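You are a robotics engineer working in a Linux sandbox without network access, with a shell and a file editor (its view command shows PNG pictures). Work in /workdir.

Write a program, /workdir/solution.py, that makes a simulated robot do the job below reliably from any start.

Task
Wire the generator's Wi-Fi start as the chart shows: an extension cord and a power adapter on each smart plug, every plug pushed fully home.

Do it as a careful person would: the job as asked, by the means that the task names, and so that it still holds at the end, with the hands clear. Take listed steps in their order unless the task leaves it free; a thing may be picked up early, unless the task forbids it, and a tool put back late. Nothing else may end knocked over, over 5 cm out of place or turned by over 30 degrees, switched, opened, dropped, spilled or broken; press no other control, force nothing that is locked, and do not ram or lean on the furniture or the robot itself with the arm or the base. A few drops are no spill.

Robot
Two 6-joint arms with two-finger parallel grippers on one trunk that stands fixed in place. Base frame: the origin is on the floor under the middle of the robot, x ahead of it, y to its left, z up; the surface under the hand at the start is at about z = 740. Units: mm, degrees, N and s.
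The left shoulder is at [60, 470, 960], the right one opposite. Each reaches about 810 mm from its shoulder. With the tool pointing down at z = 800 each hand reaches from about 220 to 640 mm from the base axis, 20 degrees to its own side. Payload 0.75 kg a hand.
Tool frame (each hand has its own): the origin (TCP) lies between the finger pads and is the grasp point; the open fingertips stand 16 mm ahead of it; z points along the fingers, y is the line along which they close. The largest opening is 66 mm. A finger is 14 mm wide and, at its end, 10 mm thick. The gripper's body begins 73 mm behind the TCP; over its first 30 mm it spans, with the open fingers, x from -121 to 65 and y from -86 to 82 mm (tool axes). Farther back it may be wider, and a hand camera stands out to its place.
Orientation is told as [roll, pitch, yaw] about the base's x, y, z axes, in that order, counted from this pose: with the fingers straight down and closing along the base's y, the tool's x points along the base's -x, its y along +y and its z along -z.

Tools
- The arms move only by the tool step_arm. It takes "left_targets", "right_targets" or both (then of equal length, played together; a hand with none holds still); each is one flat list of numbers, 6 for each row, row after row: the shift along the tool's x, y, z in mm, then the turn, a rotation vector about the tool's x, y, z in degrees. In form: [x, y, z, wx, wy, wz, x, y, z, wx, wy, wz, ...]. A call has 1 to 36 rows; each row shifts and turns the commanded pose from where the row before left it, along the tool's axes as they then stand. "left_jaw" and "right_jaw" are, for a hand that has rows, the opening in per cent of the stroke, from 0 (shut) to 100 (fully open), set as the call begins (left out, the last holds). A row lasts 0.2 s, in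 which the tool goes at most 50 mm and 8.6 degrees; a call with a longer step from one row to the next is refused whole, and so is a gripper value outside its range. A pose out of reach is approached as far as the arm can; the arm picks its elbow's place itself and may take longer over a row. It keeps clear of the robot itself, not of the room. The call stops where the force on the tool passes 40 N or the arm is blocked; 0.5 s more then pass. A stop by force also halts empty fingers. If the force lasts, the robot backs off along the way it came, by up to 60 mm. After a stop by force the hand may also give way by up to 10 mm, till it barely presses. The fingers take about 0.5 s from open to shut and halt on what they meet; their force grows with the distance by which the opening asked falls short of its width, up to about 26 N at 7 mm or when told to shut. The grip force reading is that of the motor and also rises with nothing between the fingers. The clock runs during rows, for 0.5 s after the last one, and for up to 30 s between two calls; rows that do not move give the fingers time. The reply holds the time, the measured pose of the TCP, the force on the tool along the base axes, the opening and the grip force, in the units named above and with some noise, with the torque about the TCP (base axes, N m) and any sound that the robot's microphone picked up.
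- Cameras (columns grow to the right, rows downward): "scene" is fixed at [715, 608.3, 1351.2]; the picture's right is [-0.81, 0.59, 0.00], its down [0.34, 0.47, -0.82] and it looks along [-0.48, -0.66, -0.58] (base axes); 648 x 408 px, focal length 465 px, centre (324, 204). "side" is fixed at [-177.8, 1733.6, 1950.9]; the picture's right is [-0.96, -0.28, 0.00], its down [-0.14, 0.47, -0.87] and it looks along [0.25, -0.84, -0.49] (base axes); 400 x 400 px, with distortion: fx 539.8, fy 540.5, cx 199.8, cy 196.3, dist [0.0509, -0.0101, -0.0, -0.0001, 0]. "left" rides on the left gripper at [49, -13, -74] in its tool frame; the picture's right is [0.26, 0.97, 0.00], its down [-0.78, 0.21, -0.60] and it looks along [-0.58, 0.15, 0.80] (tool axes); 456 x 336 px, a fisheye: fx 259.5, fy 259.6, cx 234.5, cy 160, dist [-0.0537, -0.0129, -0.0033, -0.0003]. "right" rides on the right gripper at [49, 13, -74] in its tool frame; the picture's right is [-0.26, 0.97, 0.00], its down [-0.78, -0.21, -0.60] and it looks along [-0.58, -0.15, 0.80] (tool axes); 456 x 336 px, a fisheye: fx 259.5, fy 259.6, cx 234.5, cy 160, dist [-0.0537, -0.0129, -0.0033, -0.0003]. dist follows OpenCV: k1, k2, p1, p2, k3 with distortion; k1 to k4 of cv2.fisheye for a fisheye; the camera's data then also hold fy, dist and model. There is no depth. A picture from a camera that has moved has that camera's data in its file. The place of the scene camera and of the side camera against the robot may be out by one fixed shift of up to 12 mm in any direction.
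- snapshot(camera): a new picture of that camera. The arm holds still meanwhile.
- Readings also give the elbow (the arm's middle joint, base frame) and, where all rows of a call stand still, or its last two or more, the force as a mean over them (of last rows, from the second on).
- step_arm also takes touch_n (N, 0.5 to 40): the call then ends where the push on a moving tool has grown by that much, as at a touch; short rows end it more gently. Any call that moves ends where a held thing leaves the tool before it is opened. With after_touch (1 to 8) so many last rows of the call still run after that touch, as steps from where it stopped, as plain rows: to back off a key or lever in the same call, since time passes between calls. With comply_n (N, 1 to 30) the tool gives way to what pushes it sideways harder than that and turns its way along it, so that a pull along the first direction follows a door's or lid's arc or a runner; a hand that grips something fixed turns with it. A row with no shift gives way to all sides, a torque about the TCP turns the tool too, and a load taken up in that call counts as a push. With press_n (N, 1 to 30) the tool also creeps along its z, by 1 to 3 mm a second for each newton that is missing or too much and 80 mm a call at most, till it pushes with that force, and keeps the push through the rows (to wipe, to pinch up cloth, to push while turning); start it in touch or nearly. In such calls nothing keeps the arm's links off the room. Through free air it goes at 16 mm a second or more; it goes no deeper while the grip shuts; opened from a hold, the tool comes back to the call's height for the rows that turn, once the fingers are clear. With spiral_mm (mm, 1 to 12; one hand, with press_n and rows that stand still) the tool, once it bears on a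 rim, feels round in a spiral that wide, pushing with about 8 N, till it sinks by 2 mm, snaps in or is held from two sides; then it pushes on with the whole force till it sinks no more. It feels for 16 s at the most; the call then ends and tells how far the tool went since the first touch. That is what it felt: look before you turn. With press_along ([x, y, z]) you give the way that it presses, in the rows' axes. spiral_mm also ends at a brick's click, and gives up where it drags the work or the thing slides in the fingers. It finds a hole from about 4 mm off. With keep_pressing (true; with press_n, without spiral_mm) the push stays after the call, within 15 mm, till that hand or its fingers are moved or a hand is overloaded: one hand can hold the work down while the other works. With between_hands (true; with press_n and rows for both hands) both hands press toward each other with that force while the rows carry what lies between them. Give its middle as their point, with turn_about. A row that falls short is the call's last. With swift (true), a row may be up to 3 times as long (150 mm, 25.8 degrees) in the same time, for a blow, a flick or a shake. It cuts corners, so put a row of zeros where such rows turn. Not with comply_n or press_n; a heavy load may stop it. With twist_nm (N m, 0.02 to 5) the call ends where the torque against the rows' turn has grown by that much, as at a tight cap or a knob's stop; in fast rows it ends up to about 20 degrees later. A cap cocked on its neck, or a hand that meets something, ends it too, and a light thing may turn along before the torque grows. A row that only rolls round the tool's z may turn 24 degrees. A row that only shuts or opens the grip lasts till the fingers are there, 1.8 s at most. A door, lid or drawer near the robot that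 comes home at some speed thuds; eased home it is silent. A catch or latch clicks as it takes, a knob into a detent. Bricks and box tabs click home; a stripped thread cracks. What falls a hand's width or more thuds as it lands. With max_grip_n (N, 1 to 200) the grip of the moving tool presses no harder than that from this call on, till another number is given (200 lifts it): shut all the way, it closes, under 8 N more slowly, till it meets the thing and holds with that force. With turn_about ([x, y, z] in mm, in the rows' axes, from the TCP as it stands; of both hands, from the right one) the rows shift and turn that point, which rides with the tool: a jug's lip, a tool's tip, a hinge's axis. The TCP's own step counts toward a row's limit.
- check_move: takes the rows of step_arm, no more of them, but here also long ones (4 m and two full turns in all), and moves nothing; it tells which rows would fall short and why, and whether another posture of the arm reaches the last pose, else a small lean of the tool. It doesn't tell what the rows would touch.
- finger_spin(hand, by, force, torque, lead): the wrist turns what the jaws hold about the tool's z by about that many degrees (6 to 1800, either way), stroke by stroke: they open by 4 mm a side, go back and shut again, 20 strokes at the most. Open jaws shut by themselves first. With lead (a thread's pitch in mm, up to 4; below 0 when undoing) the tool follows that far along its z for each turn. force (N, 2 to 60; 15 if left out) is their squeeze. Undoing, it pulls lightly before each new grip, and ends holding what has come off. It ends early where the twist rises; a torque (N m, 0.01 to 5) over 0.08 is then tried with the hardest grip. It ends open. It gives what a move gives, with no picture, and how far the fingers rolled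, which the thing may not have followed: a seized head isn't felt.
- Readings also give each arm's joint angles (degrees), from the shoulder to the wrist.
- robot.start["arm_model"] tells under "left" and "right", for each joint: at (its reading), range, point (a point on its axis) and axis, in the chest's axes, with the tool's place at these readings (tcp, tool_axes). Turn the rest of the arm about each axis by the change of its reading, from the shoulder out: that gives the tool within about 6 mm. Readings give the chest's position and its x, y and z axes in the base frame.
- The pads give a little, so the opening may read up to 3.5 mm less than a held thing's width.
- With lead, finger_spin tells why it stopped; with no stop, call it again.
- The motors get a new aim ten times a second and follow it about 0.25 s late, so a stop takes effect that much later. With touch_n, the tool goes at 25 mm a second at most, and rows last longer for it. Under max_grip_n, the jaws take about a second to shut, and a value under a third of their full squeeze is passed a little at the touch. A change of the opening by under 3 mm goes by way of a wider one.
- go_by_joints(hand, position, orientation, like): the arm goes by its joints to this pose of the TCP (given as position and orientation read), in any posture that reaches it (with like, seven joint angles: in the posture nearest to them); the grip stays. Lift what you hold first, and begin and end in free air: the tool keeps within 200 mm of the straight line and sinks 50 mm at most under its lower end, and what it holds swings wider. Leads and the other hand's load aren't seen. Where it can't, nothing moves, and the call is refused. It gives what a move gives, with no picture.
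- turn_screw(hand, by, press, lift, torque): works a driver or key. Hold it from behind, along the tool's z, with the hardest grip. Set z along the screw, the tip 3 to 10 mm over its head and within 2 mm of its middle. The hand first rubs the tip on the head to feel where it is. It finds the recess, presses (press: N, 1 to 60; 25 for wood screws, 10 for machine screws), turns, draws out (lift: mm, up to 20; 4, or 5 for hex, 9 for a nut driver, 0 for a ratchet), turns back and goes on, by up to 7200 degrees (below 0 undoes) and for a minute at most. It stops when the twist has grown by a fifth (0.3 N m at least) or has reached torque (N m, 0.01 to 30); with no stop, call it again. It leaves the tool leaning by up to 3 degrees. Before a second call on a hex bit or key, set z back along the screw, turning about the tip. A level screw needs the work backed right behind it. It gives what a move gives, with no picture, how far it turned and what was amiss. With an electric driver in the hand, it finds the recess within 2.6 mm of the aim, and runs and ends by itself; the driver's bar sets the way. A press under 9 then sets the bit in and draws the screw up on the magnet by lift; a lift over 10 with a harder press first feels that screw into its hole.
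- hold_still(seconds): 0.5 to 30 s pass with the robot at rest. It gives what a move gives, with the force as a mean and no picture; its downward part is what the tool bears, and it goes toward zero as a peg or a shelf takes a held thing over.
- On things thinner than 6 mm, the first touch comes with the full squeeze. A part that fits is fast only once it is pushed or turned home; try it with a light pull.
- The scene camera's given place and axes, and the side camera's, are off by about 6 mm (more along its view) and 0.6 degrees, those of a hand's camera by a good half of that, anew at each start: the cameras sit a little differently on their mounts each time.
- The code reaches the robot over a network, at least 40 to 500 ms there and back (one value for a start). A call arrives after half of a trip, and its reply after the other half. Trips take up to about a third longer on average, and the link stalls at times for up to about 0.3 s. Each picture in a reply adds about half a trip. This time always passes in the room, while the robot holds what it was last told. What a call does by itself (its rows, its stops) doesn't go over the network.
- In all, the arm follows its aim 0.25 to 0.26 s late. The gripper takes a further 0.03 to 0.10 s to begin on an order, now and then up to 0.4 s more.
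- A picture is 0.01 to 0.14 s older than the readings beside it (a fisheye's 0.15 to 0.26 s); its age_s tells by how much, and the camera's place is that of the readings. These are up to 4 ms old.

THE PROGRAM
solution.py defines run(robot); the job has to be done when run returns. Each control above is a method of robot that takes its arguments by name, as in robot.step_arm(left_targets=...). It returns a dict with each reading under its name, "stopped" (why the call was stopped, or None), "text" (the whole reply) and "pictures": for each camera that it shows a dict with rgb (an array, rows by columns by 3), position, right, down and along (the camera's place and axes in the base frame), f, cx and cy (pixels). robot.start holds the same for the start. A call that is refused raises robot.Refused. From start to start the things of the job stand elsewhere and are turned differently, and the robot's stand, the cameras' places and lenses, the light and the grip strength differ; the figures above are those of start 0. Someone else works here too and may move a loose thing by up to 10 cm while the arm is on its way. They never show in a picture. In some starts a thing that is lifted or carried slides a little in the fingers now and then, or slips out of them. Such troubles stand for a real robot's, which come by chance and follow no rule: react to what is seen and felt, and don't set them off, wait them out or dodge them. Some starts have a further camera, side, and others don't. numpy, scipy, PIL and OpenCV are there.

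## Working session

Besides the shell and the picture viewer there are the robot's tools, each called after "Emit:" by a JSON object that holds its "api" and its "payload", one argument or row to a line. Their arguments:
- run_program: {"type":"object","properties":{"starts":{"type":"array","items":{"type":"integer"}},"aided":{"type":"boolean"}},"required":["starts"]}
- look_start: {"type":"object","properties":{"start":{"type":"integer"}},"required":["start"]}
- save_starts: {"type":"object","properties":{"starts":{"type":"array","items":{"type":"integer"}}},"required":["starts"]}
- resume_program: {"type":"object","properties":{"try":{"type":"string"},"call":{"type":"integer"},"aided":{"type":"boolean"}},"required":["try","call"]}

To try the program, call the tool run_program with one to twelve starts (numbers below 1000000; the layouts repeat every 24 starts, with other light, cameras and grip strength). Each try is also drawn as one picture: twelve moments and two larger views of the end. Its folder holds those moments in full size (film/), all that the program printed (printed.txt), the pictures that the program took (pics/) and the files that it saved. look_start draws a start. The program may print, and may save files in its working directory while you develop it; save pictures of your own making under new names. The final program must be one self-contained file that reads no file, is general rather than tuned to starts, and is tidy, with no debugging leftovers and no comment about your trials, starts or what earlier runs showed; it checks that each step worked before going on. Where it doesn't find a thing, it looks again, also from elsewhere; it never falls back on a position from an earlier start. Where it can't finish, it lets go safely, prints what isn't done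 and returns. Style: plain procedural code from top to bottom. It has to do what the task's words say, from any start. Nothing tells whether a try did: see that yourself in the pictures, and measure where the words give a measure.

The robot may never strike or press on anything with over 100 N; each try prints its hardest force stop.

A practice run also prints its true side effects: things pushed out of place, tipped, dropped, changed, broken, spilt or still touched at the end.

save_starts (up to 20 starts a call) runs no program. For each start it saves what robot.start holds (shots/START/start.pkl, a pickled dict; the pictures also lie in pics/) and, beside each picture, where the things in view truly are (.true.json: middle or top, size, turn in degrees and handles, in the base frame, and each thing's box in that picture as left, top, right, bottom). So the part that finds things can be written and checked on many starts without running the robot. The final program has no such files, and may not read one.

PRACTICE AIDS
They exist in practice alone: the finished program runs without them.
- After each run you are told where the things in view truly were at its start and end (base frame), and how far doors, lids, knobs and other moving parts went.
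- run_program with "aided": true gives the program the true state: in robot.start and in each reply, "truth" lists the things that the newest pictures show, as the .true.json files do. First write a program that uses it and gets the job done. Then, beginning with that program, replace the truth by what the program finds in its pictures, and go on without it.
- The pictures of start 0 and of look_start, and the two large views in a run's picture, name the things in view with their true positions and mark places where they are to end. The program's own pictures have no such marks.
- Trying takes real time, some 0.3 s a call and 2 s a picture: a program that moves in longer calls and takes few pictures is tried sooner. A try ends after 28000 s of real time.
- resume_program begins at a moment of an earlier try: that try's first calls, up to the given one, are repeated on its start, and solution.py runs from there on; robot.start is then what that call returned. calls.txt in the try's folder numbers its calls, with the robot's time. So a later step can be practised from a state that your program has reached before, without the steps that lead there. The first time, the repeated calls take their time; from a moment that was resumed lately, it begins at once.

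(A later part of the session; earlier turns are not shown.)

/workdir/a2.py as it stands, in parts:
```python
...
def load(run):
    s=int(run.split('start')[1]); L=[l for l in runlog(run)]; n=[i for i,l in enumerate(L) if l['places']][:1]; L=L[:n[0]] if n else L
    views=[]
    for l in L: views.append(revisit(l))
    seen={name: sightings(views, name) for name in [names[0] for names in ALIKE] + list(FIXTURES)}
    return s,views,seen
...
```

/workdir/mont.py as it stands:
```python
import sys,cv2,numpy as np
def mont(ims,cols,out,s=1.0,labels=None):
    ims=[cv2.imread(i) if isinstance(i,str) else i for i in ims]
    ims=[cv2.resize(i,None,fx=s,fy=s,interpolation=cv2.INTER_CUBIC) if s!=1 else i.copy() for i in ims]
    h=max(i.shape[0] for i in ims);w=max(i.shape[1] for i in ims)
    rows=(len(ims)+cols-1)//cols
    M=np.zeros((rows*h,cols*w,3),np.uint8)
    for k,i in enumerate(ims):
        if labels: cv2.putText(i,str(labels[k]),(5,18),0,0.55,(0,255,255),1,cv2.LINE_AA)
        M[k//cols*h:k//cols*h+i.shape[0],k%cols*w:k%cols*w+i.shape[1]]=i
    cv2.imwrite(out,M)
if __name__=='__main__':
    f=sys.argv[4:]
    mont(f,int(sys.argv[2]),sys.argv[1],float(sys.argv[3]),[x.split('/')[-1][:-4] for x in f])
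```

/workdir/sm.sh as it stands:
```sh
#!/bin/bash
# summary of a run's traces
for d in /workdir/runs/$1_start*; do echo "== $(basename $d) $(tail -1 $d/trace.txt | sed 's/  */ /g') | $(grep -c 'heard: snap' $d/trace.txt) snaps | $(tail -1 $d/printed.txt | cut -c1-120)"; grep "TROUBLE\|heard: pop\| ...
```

Emit:
{"api": "run_program", "payload": {
  "starts": [154,155,146,151,160,165,164,144,167]
}}

```text
start 154: the program ran to its end; ended at 1788 s after 821 calls; force stops 0; side effects: none; picture: runs/042_start154/film.png
truly, at the start (base frame, mm): short orange extension cord middle [434.0, 332.0, 746.0]; short orange cord socket middle [456.0, 178.0, 750.0], turned -161.0 degrees; short orange cord plug middle [517.0, 197.0, 750.0], turned -161.0 degrees; short green extension cord middle [399.0, 365.0, 768.0]; short green cord socket middle [316.0, 238.0, 754.0], turned 63.0 degrees; short green cord plug middle [374.0, 211.0, 756.0], turned 80.0 degrees; adapter lead middle [502.0, -319.0, 743.0]; power adapter middle [488.0, -164.0, 755.0], turned 19.0 degrees; barrel plug middle [548.0, -141.0, 746.0], turned 19.0 degrees; adapter lead middle [396.0, -408.0, 743.0]; power adapter middle [338.0, -242.0, 755.0], turned 9.0 degrees; barrel plug middle [401.0, -230.0, 746.0], turned 9.0 degrees; green taped smart plug middle [437.0, -22.0, 755.0], turned 176.0 degrees; red taped smart plug middle [541.0, -1.0, 755.0], turned -174.0 degrees; wiring chart middle [731.0, 24.0, 873.0], turned -102.0 degrees
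truly, at the end (base frame, mm): short orange extension cord middle [494.0, 280.0, 789.0]; short orange cord socket middle [473.0, 78.0, 755.0], turned -179.0 degrees; short orange cord plug middle [597.0, 282.0, 797.0], turned 91.0 degrees; short green extension cord middle [391.0, 236.0, 755.0]; short green cord socket middle [345.0, 94.0, 754.0], turned -20.0 degrees; short green cord plug middle [369.0, 85.0, 753.0], turned -2.0 degrees; adapter lead middle [505.0, -239.0, 762.0]; power adapter middle [475.0, -1.0, 755.0], turned 1.0 degrees; barrel plug middle [600.0, -239.0, 792.0], turned 75.0 degrees; adapter lead middle [418.0, -232.0, 757.0]; power adapter middle [320.0, 19.0, 755.0], turned -19.0 degrees; barrel plug middle [600.0, -301.0, 791.0], turned 75.0 degrees; red taped smart plug middle [469.0, 41.0, 755.0], turned -179.0 degrees; green taped smart plug middle [328.0, 60.0, 755.0], turned 161.0 degrees; wiring chart middle [731.0, 24.0, 873.0], turned -102.0 degrees
Trouble: the green plug is nowhere to be seen.
Trouble: the green plug is nowhere to be seen.
Trouble: the green plug is nowhere to be seen.
Trouble: the green plug is nowhere to be seen.
Trouble: the green plug is nowhere to be seen.
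Trouble: the green plug is nowhere to be seen.
olution.py", line 1018, in travel
    follow(hand, max(routes, key=lambda route: route[0])[1], pace, **options)
    ~~~~~~^^^^^^^^^^^^^^^^^^^^^^^^^^^^^^^^^^^^^^^^^^^^^^^^^^^^^^^^^^^^^^^^^^^
  File "solution.py", line 752, in follow
    drive({hand: [aim_for(hand, q, np.clip(change / .05, -1, 1)) for q, change in zip(waypoints, changes)]},
    ~~~~~^^^^^^^^^^^^^^^^^^^^^^^^^^^^^^^^^^^^^^^^^^^^^^^^^^^^^^^^^^^^^^^^^^^^^^^^^^^^^^^^^^^^^^^^^^^^^^^^^^^
          pace, **options)
          ^^^^^^^^^^^^^^^^
  File "solution.py", line 721, in drive
    reply = ROBOT['reply'] = listen(ROBOT['robot'].step_arm(**options))
                                    ~~~~~~~~~~~~~~~~~~~~~~~^^^^^^^^^^^
  File "solution.py", line 2066, in step_arm
    if DEV['call'] > 820: raise RuntimeError('development cutoff')
                          ^^^^^^^^^^^^^^^^^^^^^^^^^^^^^^^^^^^^^^^^
RuntimeError: development cutoff

start 155: the program ran to its end; ended at 1325 s after 655 calls; force stops 0; side effects: none; picture: runs/042_start155/film.png
truly, at the start (base frame, mm): short orange extension cord middle [422.0, 247.0, 747.0]; short orange cord socket middle [479.0, 106.0, 751.0], turned -147.0 degrees; short orange cord plug middle [530.0, 129.0, 750.0], turned -147.0 degrees; short green extension cord middle [391.0, 127.0, 745.0]; short green cord socket middle [302.0, 5.0, 750.0], turned 158.0 degrees; short green cord plug middle [354.0, -32.0, 750.0], turned 155.0 degrees; adapter lead middle [510.0, -468.0, 743.0]; power adapter middle [462.0, -300.0, 755.0], turned 5.0 degrees; barrel plug middle [526.0, -291.0, 746.0], turned 5.0 degrees; adapter lead middle [400.0, -328.0, 743.0]; power adapter middle [392.0, -195.0, 755.0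], turned 37.0 degrees; barrel plug middle [441.0, -154.0, 746.0], turned 37.0 degrees; green taped smart plug middle [456.0, -81.0, 755.0], turned 178.0 degrees; red taped smart plug middle [540.0, -66.0, 755.0], turned -175.0 degrees
truly, at the end (base frame, mm): short orange extension cord middle [532.0, 263.0, 795.0]; short orange cord socket middle [520.0, 76.0, 756.0], turned -180.0 degrees; short orange cord plug middle [597.0, 230.0, 797.0], turned 90.0 degrees; short green extension cord middle [506.0, 226.0, 813.0]; short green cord socket middle [427.0, 60.0, 755.0], turned 160.0 degrees; short green cord plug middle [597.0, 169.0, 797.0], turned 90.0 degrees; adapter lead middle [544.0, -267.0, 766.0]; power adapter middle [520.0, -3.0, 755.0], turned 0.0 degrees; barrel plug middle [600.0, -289.0, 791.0], turned 75.0 degrees; adapter lead middle [452.0, -272.0, 758.0]; power adapter middle [400.0, -15.0, 755.0], turned -20.0 degrees; barrel plug middle [600.0, -351.0, 791.0], turned 135.0 degrees; green taped smart plug middle [409.0, 27.0, 756.0], turned 160.0 degrees; red taped smart plug middle [515.0, 39.0, 755.0], turned -180.0 degrees
Trouble: the START barrel does not enter the relay.
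Trouble: the START barrel does not enter the relay.
Trouble: something is in the way at the red smart plug.
Everything is plugged in.

start 146: the program ran to its end; ended at 983 s after 454 calls; force stops 0; side effects: none; picture: runs/042_start146/film.png
truly, at the start (base frame, mm): short orange extension cord middle [518.0, 211.0, 744.0]; short orange cord socket middle [453.0, 93.0, 750.0], turned 140.0 degrees; short orange cord plug middle [494.0, 49.0, 750.0], turned 140.0 degrees; short green extension cord middle [289.0, 233.0, 745.0]; short green cord socket middle [294.0, 80.0, 750.0], turned -167.0 degrees; short green cord plug middle [355.0, 86.0, 750.0], turned -167.0 degrees; adapter lead middle [451.0, -388.0, 743.0]; power adapter middle [461.0, -212.0, 755.0], turned -14.0 degrees; barrel plug middle [524.0, -225.0, 746.0], turned -14.0 degrees; adapter lead middle [315.0, -476.0, 743.0]; power adapter middle [320.0, -301.0, 755.0], turned -12.0 degrees; barrel plug middle [383.0, -312.0, 746.0], turned -12.0 degrees; green taped smart plug middle [410.0, -42.0, 755.0], turned -164.0 degrees; red taped smart plug middle [530.0, -60.0, 755.0], turned -170.0 degrees; wiring chart middle [747.0, -88.0, 873.0], turned -75.0 degrees
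truly, at the end (base frame, mm): short orange extension cord middle [515.0, 198.0, 787.0]; short orange cord socket middle [531.0, -2.0, 755.0], turned 170.0 degrees; short orange cord plug middle [597.0, 232.0, 798.0], turned 90.0 degrees; short green extension cord middle [513.0, 250.0, 828.0]; short green cord socket middle [419.0, 105.0, 756.0], turned 157.0 degrees; short green cord plug middle [598.0, 170.0, 797.0], turned 91.0 degrees; adapter lead middle [527.0, -288.0, 762.0]; power adapter middle [518.0, -80.0, 755.0], turned -10.0 degrees; barrel plug middle [600.0, -289.0, 791.0], turned 75.0 degrees; adapter lead middle [452.0, -249.0, 757.0]; power adapter middle [388.0, 33.0, 755.0], turned -23.0 degrees; barrel plug middle [600.0, -351.0, 792.0], turned 135.0 degrees; green taped smart plug middle [400.0, 74.0, 756.0], turned 156.0 degrees; red taped smart plug middle [520.0, -38.0, 756.0], turned 170.0 degrees
Everything is plugged in.

start 151: the program ran to its end; ended at 1112 s after 485 calls; force stops 0; side effects: none; picture: runs/042_start151/film.png
truly, at the start (base frame, mm): short orange extension cord middle [497.0, 77.0, 749.0]; short orange cord socket middle [520.0, -22.0, 750.0], turned 158.0 degrees; short orange cord plug middle [573.0, -51.0, 750.0], turned 159.0 degrees; short green extension cord middle [372.0, 163.0, 745.0]; short green cord socket middle [272.0, 47.0, 750.0], turned 150.0 degrees; short green cord plug middle [320.0, 11.0, 750.0], turned 150.0 degrees; adapter lead middle [447.0, -414.0, 743.0]; power adapter middle [449.0, -244.0, 755.0], turned -3.0 degrees; barrel plug middle [513.0, -245.0, 746.0], turned -3.0 degrees; adapter lead middle [242.0, -466.0, 741.0]; power adapter middle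 [292.0, -298.0, 755.0], turned -27.0 degrees; barrel plug middle [350.0, -325.0, 746.0], turned -27.0 degrees; green taped smart plug middle [346.0, -77.0, 755.0], turned -171.0 degrees; red taped smart plug middle [468.0, -105.0, 755.0], turned 149.0 degrees; wiring chart middle [760.0, -138.0, 873.0], turned -95.0 degrees
truly, at the end (base frame, mm): short orange extension cord middle [477.0, 244.0, 788.0]; short orange cord socket middle [467.0, 111.0, 755.0], turned 150.0 degrees; short orange cord plug middle [548.0, 181.0, 797.0], turned 90.0 degrees; short green extension cord middle [464.0, 194.0, 821.0]; short green cord socket middle [382.0, 40.0, 756.0], turned 162.0 degrees; short green cord plug middle [547.0, 120.0, 797.0], turned 90.0 degrees; adapter lead middle [417.0, -230.0, 758.0]; power adapter middle [427.0, 43.0, 755.0], turned -30.0 degrees; barrel plug middle [550.0, -339.0, 791.0], turned 60.0 degrees; adapter lead middle [402.0, -310.0, 756.0]; power adapter middle [357.0, -35.0, 755.0], turned -18.0 degrees; barrel plug middle [550.0, -401.0, 791.0], turned 135.0 degrees; red taped smart plug middle [444.0, 82.0, 755.0], turned 150.0 degrees; green taped smart plug middle [365.0, 6.0, 756.0], turned 162.0 degrees
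Everything is plugged in.

start 160: the program ran to its end; ended at 2361 s after 716 calls; force stops 0; side effects: none; picture: runs/042_start160/film.png
truly, at the start (base frame, mm): short orange extension cord middle [389.0, 165.0, 745.0]; short orange cord socket middle [310.0, 37.0, 750.0], turned 163.0 degrees; short orange cord plug middle [362.0, 5.0, 750.0], turned 160.0 degrees; short green extension cord middle [342.0, 300.0, 746.0]; short green cord socket middle [314.0, 146.0, 750.0], turned -177.0 degrees; short green cord plug middle [413.0, 151.0, 757.0], turned -166.0 degrees; adapter lead middle [491.0, -386.0, 743.0]; power adapter middle [448.0, -231.0, 755.0], turned 23.0 degrees; barrel plug middle [506.0, -204.0, 746.0], turned 23.0 degrees; adapter lead middle [379.0, -255.0, 743.0]; power adapter middle [335.0, -85.0, 755.0], turned 4.0 degrees; barrel plug middle [399.0, -78.0, 746.0], turned 4.0 degrees; green taped smart plug middle [460.0, -50.0, 755.0], turned -159.0 degrees; red taped smart plug middle [586.0, 1.0, 755.0], turned -156.0 degrees
truly, at the end (base frame, mm): short orange extension cord middle [222.0, -7.0, 739.0]; short orange cord socket middle [289.0, -192.0, 755.0], turned -155.0 degrees; short orange cord plug middle [400.0, 67.0, 750.0], turned -91.0 degrees; short green extension cord middle [626.0, 334.0, 846.0]; short green cord socket middle [507.0, 273.0, 757.0], turned 136.0 degrees; short green cord plug middle [598.0, 219.0, 797.0], turned 90.0 degrees; adapter lead middle [483.0, -217.0, 765.0]; power adapter middle [322.0, -265.0, 755.0], turned 25.0 degrees; barrel plug middle [600.0, -239.0, 792.0], turned 77.0 degrees; adapter lead middle [496.0, -66.0, 763.0]; power adapter middle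 [452.0, 215.0, 755.0], turned -44.0 degrees; barrel plug middle [600.0, -301.0, 791.0], turned 134.0 degrees; red taped smart plug middle [300.0, -228.0, 755.0], turned -155.0 degrees; green taped smart plug middle [478.0, 249.0, 756.0], turned 136.0 degrees
Trouble: the orange plug is out of reach.
Trouble: stopped in row 8 (right hand): the held thing left the tool; the commanded pose is now the measured one.
Trouble: the orange plug is out of reach.
Trouble: the orange plug is out of reach.
Trouble: the orange plug is out of reach.
Trouble: the orange plug is out of reach.
Trouble: the orange plug is out of reach.
Trouble: the orange plug is out of reach.
Trouble: the orange plug is out of reach.
Trouble: the orange plug is out of reach.
Trouble: the orange plug is out of reach.
Trouble: the orange plug is out of reach.
Not plugged in: orange plug.

start 165: the program ran to its end; ended at 906 s after 442 calls; force stops 0; side effects: none; picture: runs/042_start165/film.png
truly, at the start (base frame, mm): short orange extension cord middle [601.0, 199.0, 793.0]; short orange cord socket middle [507.0, 100.0, 750.0], turned 149.0 degrees; short orange cord plug middle [553.0, 59.0, 750.0], turned 144.0 degrees; short green extension cord middle [343.0, 278.0, 745.0]; short green cord socket middle [322.0, 127.0, 750.0], turned -177.0 degrees; short green cord plug middle [382.0, 122.0, 750.0], turned -177.0 degrees; adapter lead middle [417.0, -308.0, 743.0]; power adapter middle [461.0, -138.0, 755.0], turned -26.0 degrees; barrel plug middle [520.0, -164.0, 746.0], turned -26.0 degrees; adapter lead middle [373.0, -441.0, 743.0]; power adapter middle [320.0, -274.0, 755.0], turned 5.0 degrees; barrel plug middle [382.0, -268.0, 746.0], turned -6.0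 degrees; green taped smart plug middle [454.0, 3.0, 755.0], turned -168.0 degrees; red taped smart plug middle [576.0, -36.0, 755.0], turned 156.0 degrees
truly, at the end (base frame, mm): short orange extension cord middle [500.0, 277.0, 857.0]; short orange cord socket middle [481.0, 153.0, 756.0], turned 168.0 degrees; short orange cord plug middle [598.0, 231.0, 798.0], turned 91.0 degrees; short green extension cord middle [502.0, 245.0, 833.0]; short green cord socket middle [397.0, 109.0, 756.0], turned 149.0 degrees; short green cord plug middle [597.0, 170.0, 797.0], turned 90.0 degrees; adapter lead middle [507.0, -207.0, 763.0]; power adapter middle [464.0, 75.0, 755.0], turned -12.0 degrees; barrel plug middle [600.0, -289.0, 791.0], turned 75.0 degrees; adapter lead middle [427.0, -229.0, 756.0]; power adapter middle [357.0, 41.0, 755.0], turned -31.0 degrees; barrel plug middle [600.0, -351.0, 792.0], turned 61.0 degrees; red taped smart plug middle [468.0, 118.0, 755.0], turned 168.0 degrees; green taped smart plug middle [374.0, 80.0, 756.0], turned 149.0 degrees
Everything is plugged in.

start 164: the program ran to its end; ended at 1068 s after 513 calls; force stops 0; side effects: none; picture: runs/042_start164/film.png
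truly, at the start (base frame, mm): short orange extension cord middle [575.0, 248.0, 785.0]; short orange cord socket middle [471.0, 150.0, 749.0], turned 160.0 degrees; short orange cord plug middle [524.0, 120.0, 750.0], turned 156.0 degrees; short green extension cord middle [409.0, 334.0, 745.0]; short green cord socket middle [315.0, 213.0, 750.0], turned 153.0 degrees; short green cord plug middle [366.0, 179.0, 750.0], turned 153.0 degrees; adapter lead middle [508.0, -420.0, 743.0]; power adapter middle [439.0, -259.0, 755.0], turned 13.0 degrees; barrel plug middle [501.0, -243.0, 746.0], turned 13.0 degrees; adapter lead middle [370.0, -358.0, 743.0]; power adapter middle [334.0, -210.0, 755.0], turned 30.0 degrees; barrel plug middle [389.0, -175.0, 746.0], turned 30.0 degrees; green taped smart plug middle [453.0, 6.0, 755.0], turned -177.0 degrees; red taped smart plug middle [534.0, -9.0, 755.0], turned 179.0 degrees
truly, at the end (base frame, mm): short orange extension cord middle [580.0, 343.0, 888.0]; short orange cord socket middle [528.0, 296.0, 758.0], turned 146.0 degrees; short orange cord plug middle [599.0, 281.0, 797.0], turned 90.0 degrees; short green extension cord middle [513.0, 313.0, 833.0]; short green cord socket middle [413.0, 184.0, 757.0], turned 150.0 degrees; short green cord plug middle [597.0, 220.0, 797.0], turned 90.0 degrees; adapter lead middle [492.0, -66.0, 759.0]; power adapter middle [484.0, 231.0, 755.0], turned -34.0 degrees; barrel plug middle [600.0, -239.0, 792.0], turned 87.0 degrees; adapter lead middle [425.0, -164.0, 756.0]; power adapter middle [373.0, 115.0, 755.0], turned -30.0 degrees; barrel plug middle [600.0, -301.0, 791.0], turned 75.0 degrees; red taped smart plug middle [503.0, 269.0, 756.0], turned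 146.0 degrees; green taped smart plug middle [390.0, 154.0, 755.0], turned 150.0 degrees
Trouble: the orange plug has shifted in the fingers.
Trouble: the hand cannot reach STOP on the outlet.
Everything is plugged in.

start 144: the program ran to its end; ended at 1677 s after 822 calls; force stops 0; side effects: none; picture: runs/042_start144/film.png
truly, at the start (base frame, mm): short orange extension cord middle [344.0, 224.0, 749.0]; short orange cord socket middle [392.0, 80.0, 750.0], turned -149.0 degrees; short orange cord plug middle [452.0, 105.0, 751.0], turned -149.0 degrees; short green extension cord middle [305.0, 222.0, 748.0]; short green cord socket middle [265.0, 74.0, 750.0], turned 175.0 degrees; short green cord plug middle [314.0, 63.0, 753.0], turned 172.0 degrees; adapter lead middle [453.0, -323.0, 743.0]; power adapter middle [432.0, -165.0, 755.0], turned 17.0 degrees; barrel plug middle [493.0, -144.0, 746.0], turned 17.0 degrees; adapter lead middle [246.0, -427.0, 742.0]; power adapter middle [286.0, -256.0, 755.0], turned -24.0 degrees; barrel plug middle [345.0, -279.0, 746.0], turned -24.0 degrees; green taped smart plug middle [419.0, -11.0, 755.0], turned 168.0 degrees; red taped smart plug middle [520.0, -49.0, 755.0], turned -172.0 degrees; wiring chart middle [710.0, -22.0, 873.0], turned -95.0 degrees
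truly, at the end (base frame, mm): short orange extension cord middle [467.0, 87.0, 751.0]; short orange cord socket middle [464.0, -69.0, 750.0], turned -178.0 degrees; short orange cord plug middle [519.0, -58.0, 751.0], turned -174.0 degrees; short green extension cord middle [453.0, 85.0, 754.0]; short green cord socket middle [431.0, -64.0, 775.0], turned 176.0 degrees; short green cord plug middle [433.0, -66.0, 753.0], turned 161.0 degrees; adapter lead middle [375.0, -312.0, 760.0]; power adapter middle [295.0, -99.0, 755.0], turned -2.0 degrees; barrel plug middle [550.0, -289.0, 792.0], turned 74.0 degrees; adapter lead middle [410.0, -336.0, 758.0]; power adapter middle [427.0, -145.0, 766.0], turned -4.0 degrees; barrel plug middle [550.0, -351.0, 792.0], turned 59.0 degrees; green taped smart plug middle [425.0, -100.0, 771.0], turned 176.0 degrees; red taped smart plug middle [291.0, -56.0, 756.0], turned 178.0 degrees; wiring chart middle [710.0, -22.0, 873.0], turned -95.0 degrees
Trouble: the STOP barrel is not seen in the fingers.
Trouble: the STOP barrel has shifted in the fingers.
Trouble: the orange socket is nowhere to be seen.
Trouble: the orange socket is nowhere to be seen.
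Trouble: the orange socket is nowhere to be seen.
Trouble: the orange socket is nowhere to be seen.
Trouble: the orange socket is nowhere to be seen.
Trouble: the orange socket is nowhere to be seen.
Trouble: the orange socket is nowhere to be seen.
  if not aside(PLACES[other]) and fetch(SIDE, other, aside, shrink):
                                    ~~~~~^^^^^^^^^^^^^^^^^^^^^^^^^^^^
  File "solution.py", line 2084, in g
    r = f(*a, **k)
  File "solution.py", line 1618, in fetch
    take(mover, name, grasp, False)
    ~~~~^^^^^^^^^^^^^^^^^^^^^^^^^^^
  File "solution.py", line 2084, in g
    r = f(*a, **k)
  File "solution.py", line 1507, in take
    drive({hand: onward(hand, goal())}, pace=8)
    ~~~~~^^^^^^^^^^^^^^^^^^^^^^^^^^^^^^^^^^^^^^
  File "solution.py", line 721, in drive
    reply = ROBOT['reply'] = listen(ROBOT['robot'].step_arm(**options))
                                    ~~~~~~~~~~~~~~~~~~~~~~~^^^^^^^^^^^
  File "solution.py", line 2066, in step_arm
    if DEV['call'] > 820: raise RuntimeError('development cutoff')
                          ^^^^^^^^^^^^^^^^^^^^^^^^^^^^^^^^^^^^^^^^
RuntimeError: development cutoff

start 167: the program ran to its end; ended at 1024 s after 501 calls; force stops 0; side effects: none; picture: runs/042_start167/film.png
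truly, at the start (base frame, mm): short orange extension cord middle [478.0, 250.0, 744.0]; short orange cord socket middle [444.0, 121.0, 750.0], turned 153.0 degrees; short orange cord plug middle [494.0, 87.0, 750.0], turned 154.0 degrees; short green extension cord middle [275.0, 276.0, 745.0]; short green cord socket middle [275.0, 124.0, 750.0], turned -168.0 degrees; short green cord plug middle [336.0, 128.0, 750.0], turned -169.0 degrees; adapter lead middle [434.0, -317.0, 743.0]; power adapter middle [432.0, -140.0, 755.0], turned -10.0 degrees; barrel plug middle [495.0, -151.0, 746.0], turned -9.0 degrees; adapter lead middle [418.0, -353.0, 744.0]; power adapter middle [305.0, -219.0, 755.0], turned 30.0 degrees; barrel plug middle [360.0, -185.0, 746.0], turned 28.0 degrees; green taped smart plug middle [386.0, -26.0, 755.0], turned -142.0 degrees; red taped smart plug middle [522.0, -14.0, 755.0], turned 175.0 degrees; wiring chart middle [709.0, 23.0, 873.0], turned -102.0 degrees
truly, at the end (base frame, mm): short orange extension cord middle [450.0, 274.0, 783.0]; short orange cord socket middle [468.0, 90.0, 756.0], turned 175.0 degrees; short orange cord plug middle [548.0, 281.0, 798.0], turned 91.0 degrees; short green extension cord middle [467.0, 300.0, 826.0]; short green cord socket middle [369.0, 155.0, 757.0], turned 155.0 degrees; short green cord plug middle [548.0, 220.0, 797.0], turned 90.0 degrees; adapter lead middle [453.0, -188.0, 761.0]; power adapter middle [461.0, 12.0, 755.0], turned -5.0 degrees; barrel plug middle [550.0, -239.0, 792.0], turned 75.0 degrees; adapter lead middle [406.0, -170.0, 759.0]; power adapter middle [336.0, 83.0, 755.0], turned -25.0 degrees; barrel plug middle [550.0, -301.0, 791.0], turned 149.0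 degrees; green taped smart plug middle [349.0, 123.0, 756.0], turned 155.0 degrees; red taped smart plug middle [459.0, 54.0, 755.0], turned 175.0 degrees
Everything is plugged in.
```

```bash
cd /workdir; ./sm.sh 042 6; for s in 154 160 144; do echo "=== $s"; grep "plug_into_box\|join \|put_down\|take \|TROUBLE\|tow \|make_way\|make_room\|bring_c\|hand_over" runs/042_start$s/trace.txt | awk '{ if ($3=="take"||$3=="put_down"||$3=="join"||$3=="plug_into_box"||$3=="TROUBLE") {if (last!="" && $3=="take" && $NF=="False") print "      via", last; $2=""; print; last=""} else {last=$3" "$4" "$5" "$6} }' | sed 's/  */ /g' | cut -c1-100 | head -48 | grep -v "barrel relay" | paste -sd'|' | sed 's/|/ | /g'; done
```

```text
== 042_start144  822 1677 end: real 2772 s, cpu 287 s, mem 247 | 4 snaps | 
87 the STOP barrel is not seen in the fingers
104 the STOP barrel has shifted in the fingers
454 the orange socket is nowhere to be seen
505 the orange socket is nowhere to be seen
556 the orange socket is nowhere to be seen
607 the orange socket is nowhere to be seen
== 042_start146  454 982 end: real 1985 s, cpu 100 s, mem 249 | 8 snaps | Everything is plugged in.
== 042_start151  485 1111 end: real 2046 s, cpu 92 s, mem 250 | 8 snaps | Everything is plugged in.
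== 042_start154  821 1788 end: real 2979 s, cpu 235 s, mem 254 | 7 snaps | 
522 the green plug is nowhere to be seen
575 the green plug is nowhere to be seen
626 the green plug is nowhere to be seen
679 the green plug is nowhere to be seen
730 the green plug is nowhere to be seen
783 the green plug is nowhere to be seen
== 042_start155  655 1325 end: real 2574 s, cpu 134 s, mem 249 | 8 snaps | Everything is plugged in.
36 the START barrel is not seen at the relay
48 the START barrel is not seen at the relay
56 the START barrel is not seen at the relay
57 the START barrel does not enter the relay
86 the START barrel is not seen at the relay
94 the START barrel is not seen at the relay
== 042_start160  716 2361 end: real 4399 s, cpu 1044 s, mem 253 | 7 snaps | Not plugged in: orange plug.
497 the orange plug is out of reach
532 stopped in row 8 (right hand): the held thing left the tool; the commanded p
590 the orange plug is out of reach
594 the orange plug is out of reach
598 the orange plug is out of reach
602 the orange plug is out of reach
== 042_start164  513 1068 end: real 2129 s, cpu 99 s, mem 251 | 8 snaps | Everything is plugged in.
362 the orange plug has shifted in the fingers
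385 the hand cannot reach STOP on the outlet
== 042_start165  442 906 end: real 1856 s, cpu 85 s, mem 248 | 8 snaps | Everything is plugged in.
== 042_start167  501 1024 end: real 2013 s, cpu 106 s, mem 253 | 8 snaps | Everything is plugged in.
=== 154
20 take right START barrel G((-12, 0) f0 s0 t35) True |  via tow STOP barrel 0 | 48 take right STOP barrel G((-12, 0) f0 s0 t12) False | 57 put_down right [ 424. -189. 746.]/109 | 63 take right STOP barrel G((-12, 0) f0 s0 t35) True | 88 join green smart plug 180 START adapter [-37. 0. 0.]/0 | 94 take right START adapter G((-18, 0) f0 s0 t35) True | 105 take left green smart plug G((-18.5, 5.1) f180 s0 t32) True | 150 put_down left [408. -47. 756.]/89 | 154 join green socket 0 green smart plug [0. 0. 0.]/180 | 161 take right green smart plug G((-18.5, 5.1) f0 s0 t35) True | 178 take left green socket G((-14, 0) f0 s0 t35) True | 221 put_down right [315. 78. 756.]/110 | 225 join red smart plug 180 STOP adapter [-37. 0. 0.]/0 |  via tow red smart plug | 231 take right red smart plug G((-18.5, 22) f90 s0 t-43) False | 238 put_down right [522. 9. 756.]/111 |  via tow STOP adapter 0 | 248 take right STOP adapter G((-18, 0) f0 s0 t0) False | 255 put_down right [ 493. -149. 755.]/79 | 261 take right STOP adapter G((-18, 0) f0 s0 t35) True | 274 take left red smart plug G((-18.5, 5.1) f180 s0 t35) True | 313 put_down left [473. 9. 756.]/102 | 317 join orange socket 0 red smart plug [0. 0. 0.]/180 |  via tow orange socket 0 | 319 take left orange socket G((-14, 0) f180 s0 t0) False | 326 put_down left [495. 112. 750.]/-75 | 335 take right red smart plug G((-18.5, 5.1) f0 s0 t35) True | 354 take left orange socket G((-14, 0) f0 s0 t32) True | 390 put_down right [466. 36. 756.]/103 | 394 plug_into_box orange plug outlet STOP | 398 take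 left orange plug G((-14, 0) f0 s0 t35) True | 439 plug_into_box green plug outlet START | 522 TROUBLE the green plug is nowhere to be seen | 523 plug_into_box green plug outlet START | 575 TROUBLE the green plug is nowhere to be seen | 626 TROUBLE the green plug is nowhere to be seen | 627 plug_into_box green plug outlet START | 679 TROUBLE the green plug is nowhere to be seen | 730 TROUBLE the green plug is nowhere to be seen | 731 plug_into_box green plug outlet START | 783 TROUBLE the green plug is nowhere to be seen
=== 160
20 take right START barrel G((-12, 0) f0 s0 t29) True |  via tow STOP barrel 0 | 49 take right STOP barrel G((-12, 0) f0 s0 t0) False | 56 put_down right [ 425. -137. 746.]/113 | 62 take right STOP barrel G((-12, 0) f0 s0 t32) True | 89 join green smart plug 180 START adapter [-37. 0. 0.]/0 | 95 take right START adapter G((-18, 0) f0 s0 t35) True | 106 take left green smart plug G((-18.5, 5.1) f180 s0 t35) True | 141 put_down left [448. -42. 756.]/114 | 145 join green socket 0 green smart plug [0. 0. 0.]/180 |  via tow green socket 0 | 147 take left green socket G((-14, 0) f180 s0 t0) False | 154 put_down left [302. 115. 750.]/-88 | 163 take right green smart plug G((-18.5, 5.1) f0 s0 t35) True | 174 take left green socket G((-14, 0) f0 s0 t35) True | 209 put_down right [ 327. -118. 756.]/75 | 214 join red smart plug 180 STOP adapter [-37. 0. 0.]/0 |  via tow red smart plug | 220 take right red smart plug G((-18.5, 22) f90 s0 t-50) False | 229 put_down right [513. 7. 756.]/114 | 239 take right STOP adapter G((-18, 0) f0 s0 t35) True | 250 take left red smart plug G((-18.5, 5.1) f180 s0 t35) True | 288 put_down left [479. -24. 756.]/102 | 292 join orange socket 0 red smart plug [0. 0. 0.]/180 |  via tow orange socket 0 | 294 take left orange socket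 G((-14, 0) f0 s0 t0) False | 301 put_down left [290. -33. 750.]/-93 | 310 take right red smart plug G((-18.5, 5.1) f0 s0 t35) True | 323 take left orange socket G((-14, 0) f0 s0 t35) True | 356 put_down right [ 308. -271. 756.]/89 | 361 plug_into_box orange plug outlet STOP |  via bring_closer left orange plug | 392 take right orange plug G((-14, 0) f0 s0 t0) False | 399 put_down right [ 470. -137. 750.]/-87 |  via tow orange plug 0 | 409 take right orange plug G((-14, 0) f0 s0 t0) False | 418 put_down right [ 422. -115. 750.]/-92 |  via make_room orange plug  | 428 take right green smart plug G((-18.5, 5.1) f0 s0 t12) False | 435 put_down right [407. 51. 756.]/86 |  via bring_closer left orange plug | 445 take right orange plug G((-14, 0) f0 s0 t0) False | 454 put_down right [481. -79. 750.]/-57 |  via make_room orange plug  | 463 take left green smart plug G((-18.5, 5.1) f0 s0 t0) False | 472 put_down left [323. 100. 756.]/73
=== 144
20 take right START barrel G((-12, 0) f0 s0 t35) True |  via tow STOP barrel 0 | 49 take right STOP barrel G((-12, 0) f0 s0 t0) False | 58 put_down right [385. -75. 746.]/106 |  via make_way STOP barrel 0 | 64 take right STOP barrel G((-12, 0) f0 s0 t0) False | 73 put_down right [ 286. -180. 746.]/-104 | 79 take right STOP barrel G((-12, 0) f0 s0 t35) True | 87 TROUBLE the STOP barrel is not seen in the fingers | 89 put_down right [ 311. -142. 746.]/-91 | 96 take right STOP barrel G((-12, 0) f0 s20 t35) True | 104 TROUBLE the STOP barrel has shifted in the fingers | 106 put_down right [ 347. -155. 746.]/97 | 113 take right STOP barrel G((-12, 0) f0 s0 t32) True | 137 join green smart plug 180 START adapter [-37. 0. 0.]/0 |  via tow START adapter 0 | 143 take right START adapter G((-18, 0) f180 s0 t12) False | 152 put_down right [ 278. -243.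 755.]/96 | 158 take right START adapter G((-18, 0) f0 s0 t35) True | 169 take left green smart plug G((-18.5, 5.1) f180 s0 t29) True | 221 put_down left [391. -7. 756.]/78 | 226 join green socket 0 green smart plug [0. 0. 0.]/180 |  via tow green socket 0 | 228 take left green socket G((-14, 0) f0 s-12 t24) False | 237 put_down left [253. 130. 750.]/-141 | 246 take right green smart plug G((-18.5, 5.1) f0 s0 t35) True | 261 take left green socket G((-14, 0) f0 s0 t35) True | 299 put_down right [414. -6. 756.]/63 | 304 join red smart plug 180 STOP adapter [-37. 0. 0.]/0 |  via tow red smart plug | 310 take right red smart plug G((-18.5, 5.1) f0 s0 t35) False | 317 put_down right [328. 137. 756.]/82 |  via tow STOP adapter 0 | 328 take right STOP adapter G((-18, 0) f0 s0 t0) False | 337 put_down right [ 428. -153. 755.]/92 | 343 take right STOP adapter G((-18, 0) f0 s0 t35) True | 354 take left red smart plug G((-18.5, 5.1) f180 s0 t35) True | 400 put_down left [292. -56. 756.]/88 | 404 join orange socket 0 red smart plug [0. 0. 0.]/180 | 454 TROUBLE the orange socket is nowhere to be seen | 455 join orange socket 0 red smart plug [0. 0. 0.]/180 | 505 TROUBLE the orange socket is nowhere to be seen | 506 join orange socket 0 red smart plug [0. 0. 0.]/180 | 556 TROUBLE the orange socket is nowhere to be seen
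```

```bash
cd /workdir && cat > lk.py <<'E'
import sys,pickle,glob
L=pickle.load(open(glob.glob('/workdir/runs/'+sys.argv[1])[0]+'/log.pkl','rb'))['log']
print([l['call'] for l in L if l['tag']=='look_at' and int(sys.argv[2])<=l['call']<=int(sys.argv[3]) and (len(sys.argv)<5 or l['hand'][0]==sys.argv[4])])
E
python3 lk.py 042_start154 0 470; python3 lk.py 042_start160 0 500; python3 lk.py 042_start144 0 420; python3 show.py 042_start154 "$(python3 lk.py 042_start154 150 452 l)" .8 '(0,0,456,336)' n
```

```text
[2, 4, 6, 8, 11, 13, 15, 17, 20, 48, 63, 91, 94, 105, 156, 158, 161, 176, 178, 219, 228, 231, 245, 248, 261, 274, 319, 332, 335, 354, 389, 398, 441, 443, 445, 447, 449, 451, 453, 455, 457, 459, 461, 463, 465, 467, 470]
[2, 4, 6, 8, 11, 13, 15, 17, 20, 49, 62, 92, 95, 106, 147, 160, 163, 174, 208, 217, 220, 236, 239, 250, 294, 307, 310, 323, 364, 366, 369, 371, 373, 375, 377, 379, 381, 383, 386, 389, 392, 406, 409, 425, 428, 442, 445, 461, 463, 479, 482, 497]
[2, 4, 6, 8, 11, 13, 15, 17, 20, 49, 64, 79, 96, 113, 140, 143, 158, 169, 228, 243, 246, 261, 297, 307, 310, 325, 328, 343, 354, 406, 408, 410, 412, 414, 416, 418, 420]
```

View /workdir/v/a.png

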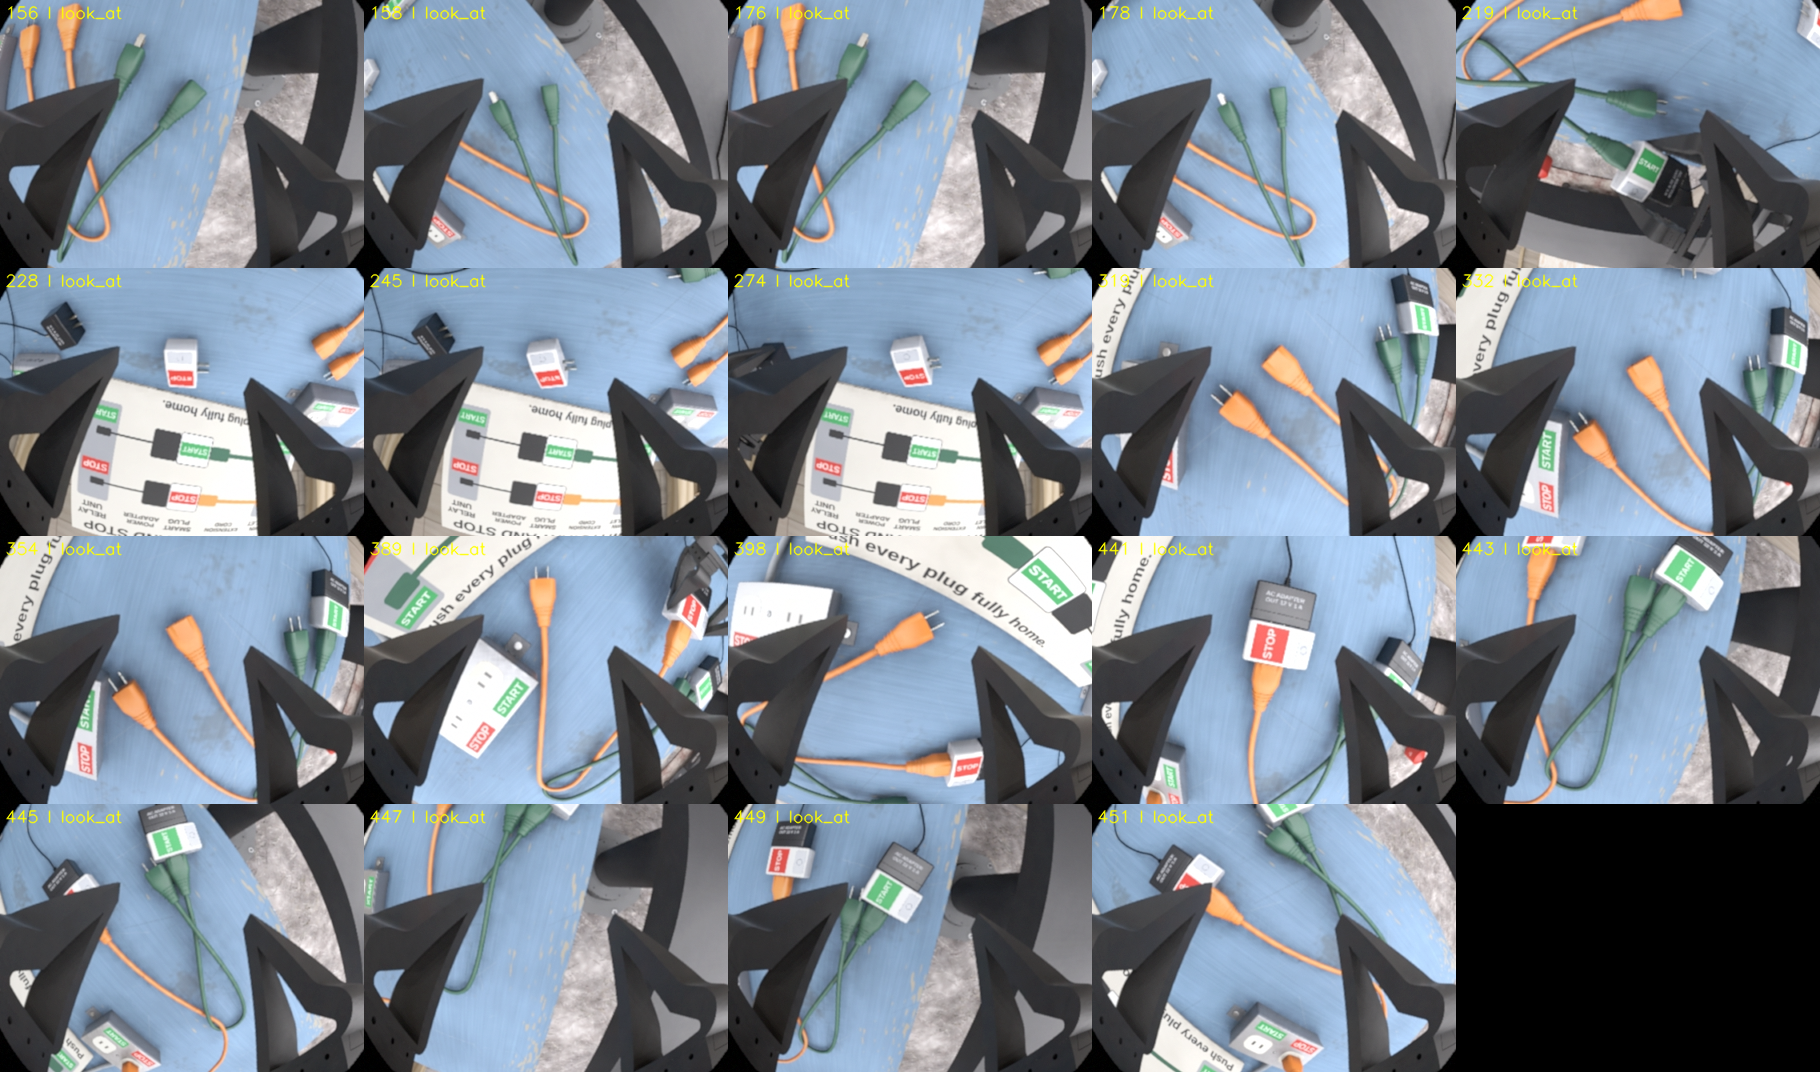

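```bash
cd /workdir && python3 show.py 042_start144 '[4,8,49,64,79,87,228,243,261,297,307,310,325,354,406,408,410,412,414,416]' .8 '(0,0,456,336)' n; cp v/a.png v/b.png;  python3 show.py 042_start160 '[2,8,147,160,174,208,294,307,323,364,366,369,381,386,389,406,425,442,479,497]' .8 '(0,0,456,336)' n
```

```text
(no output)
```

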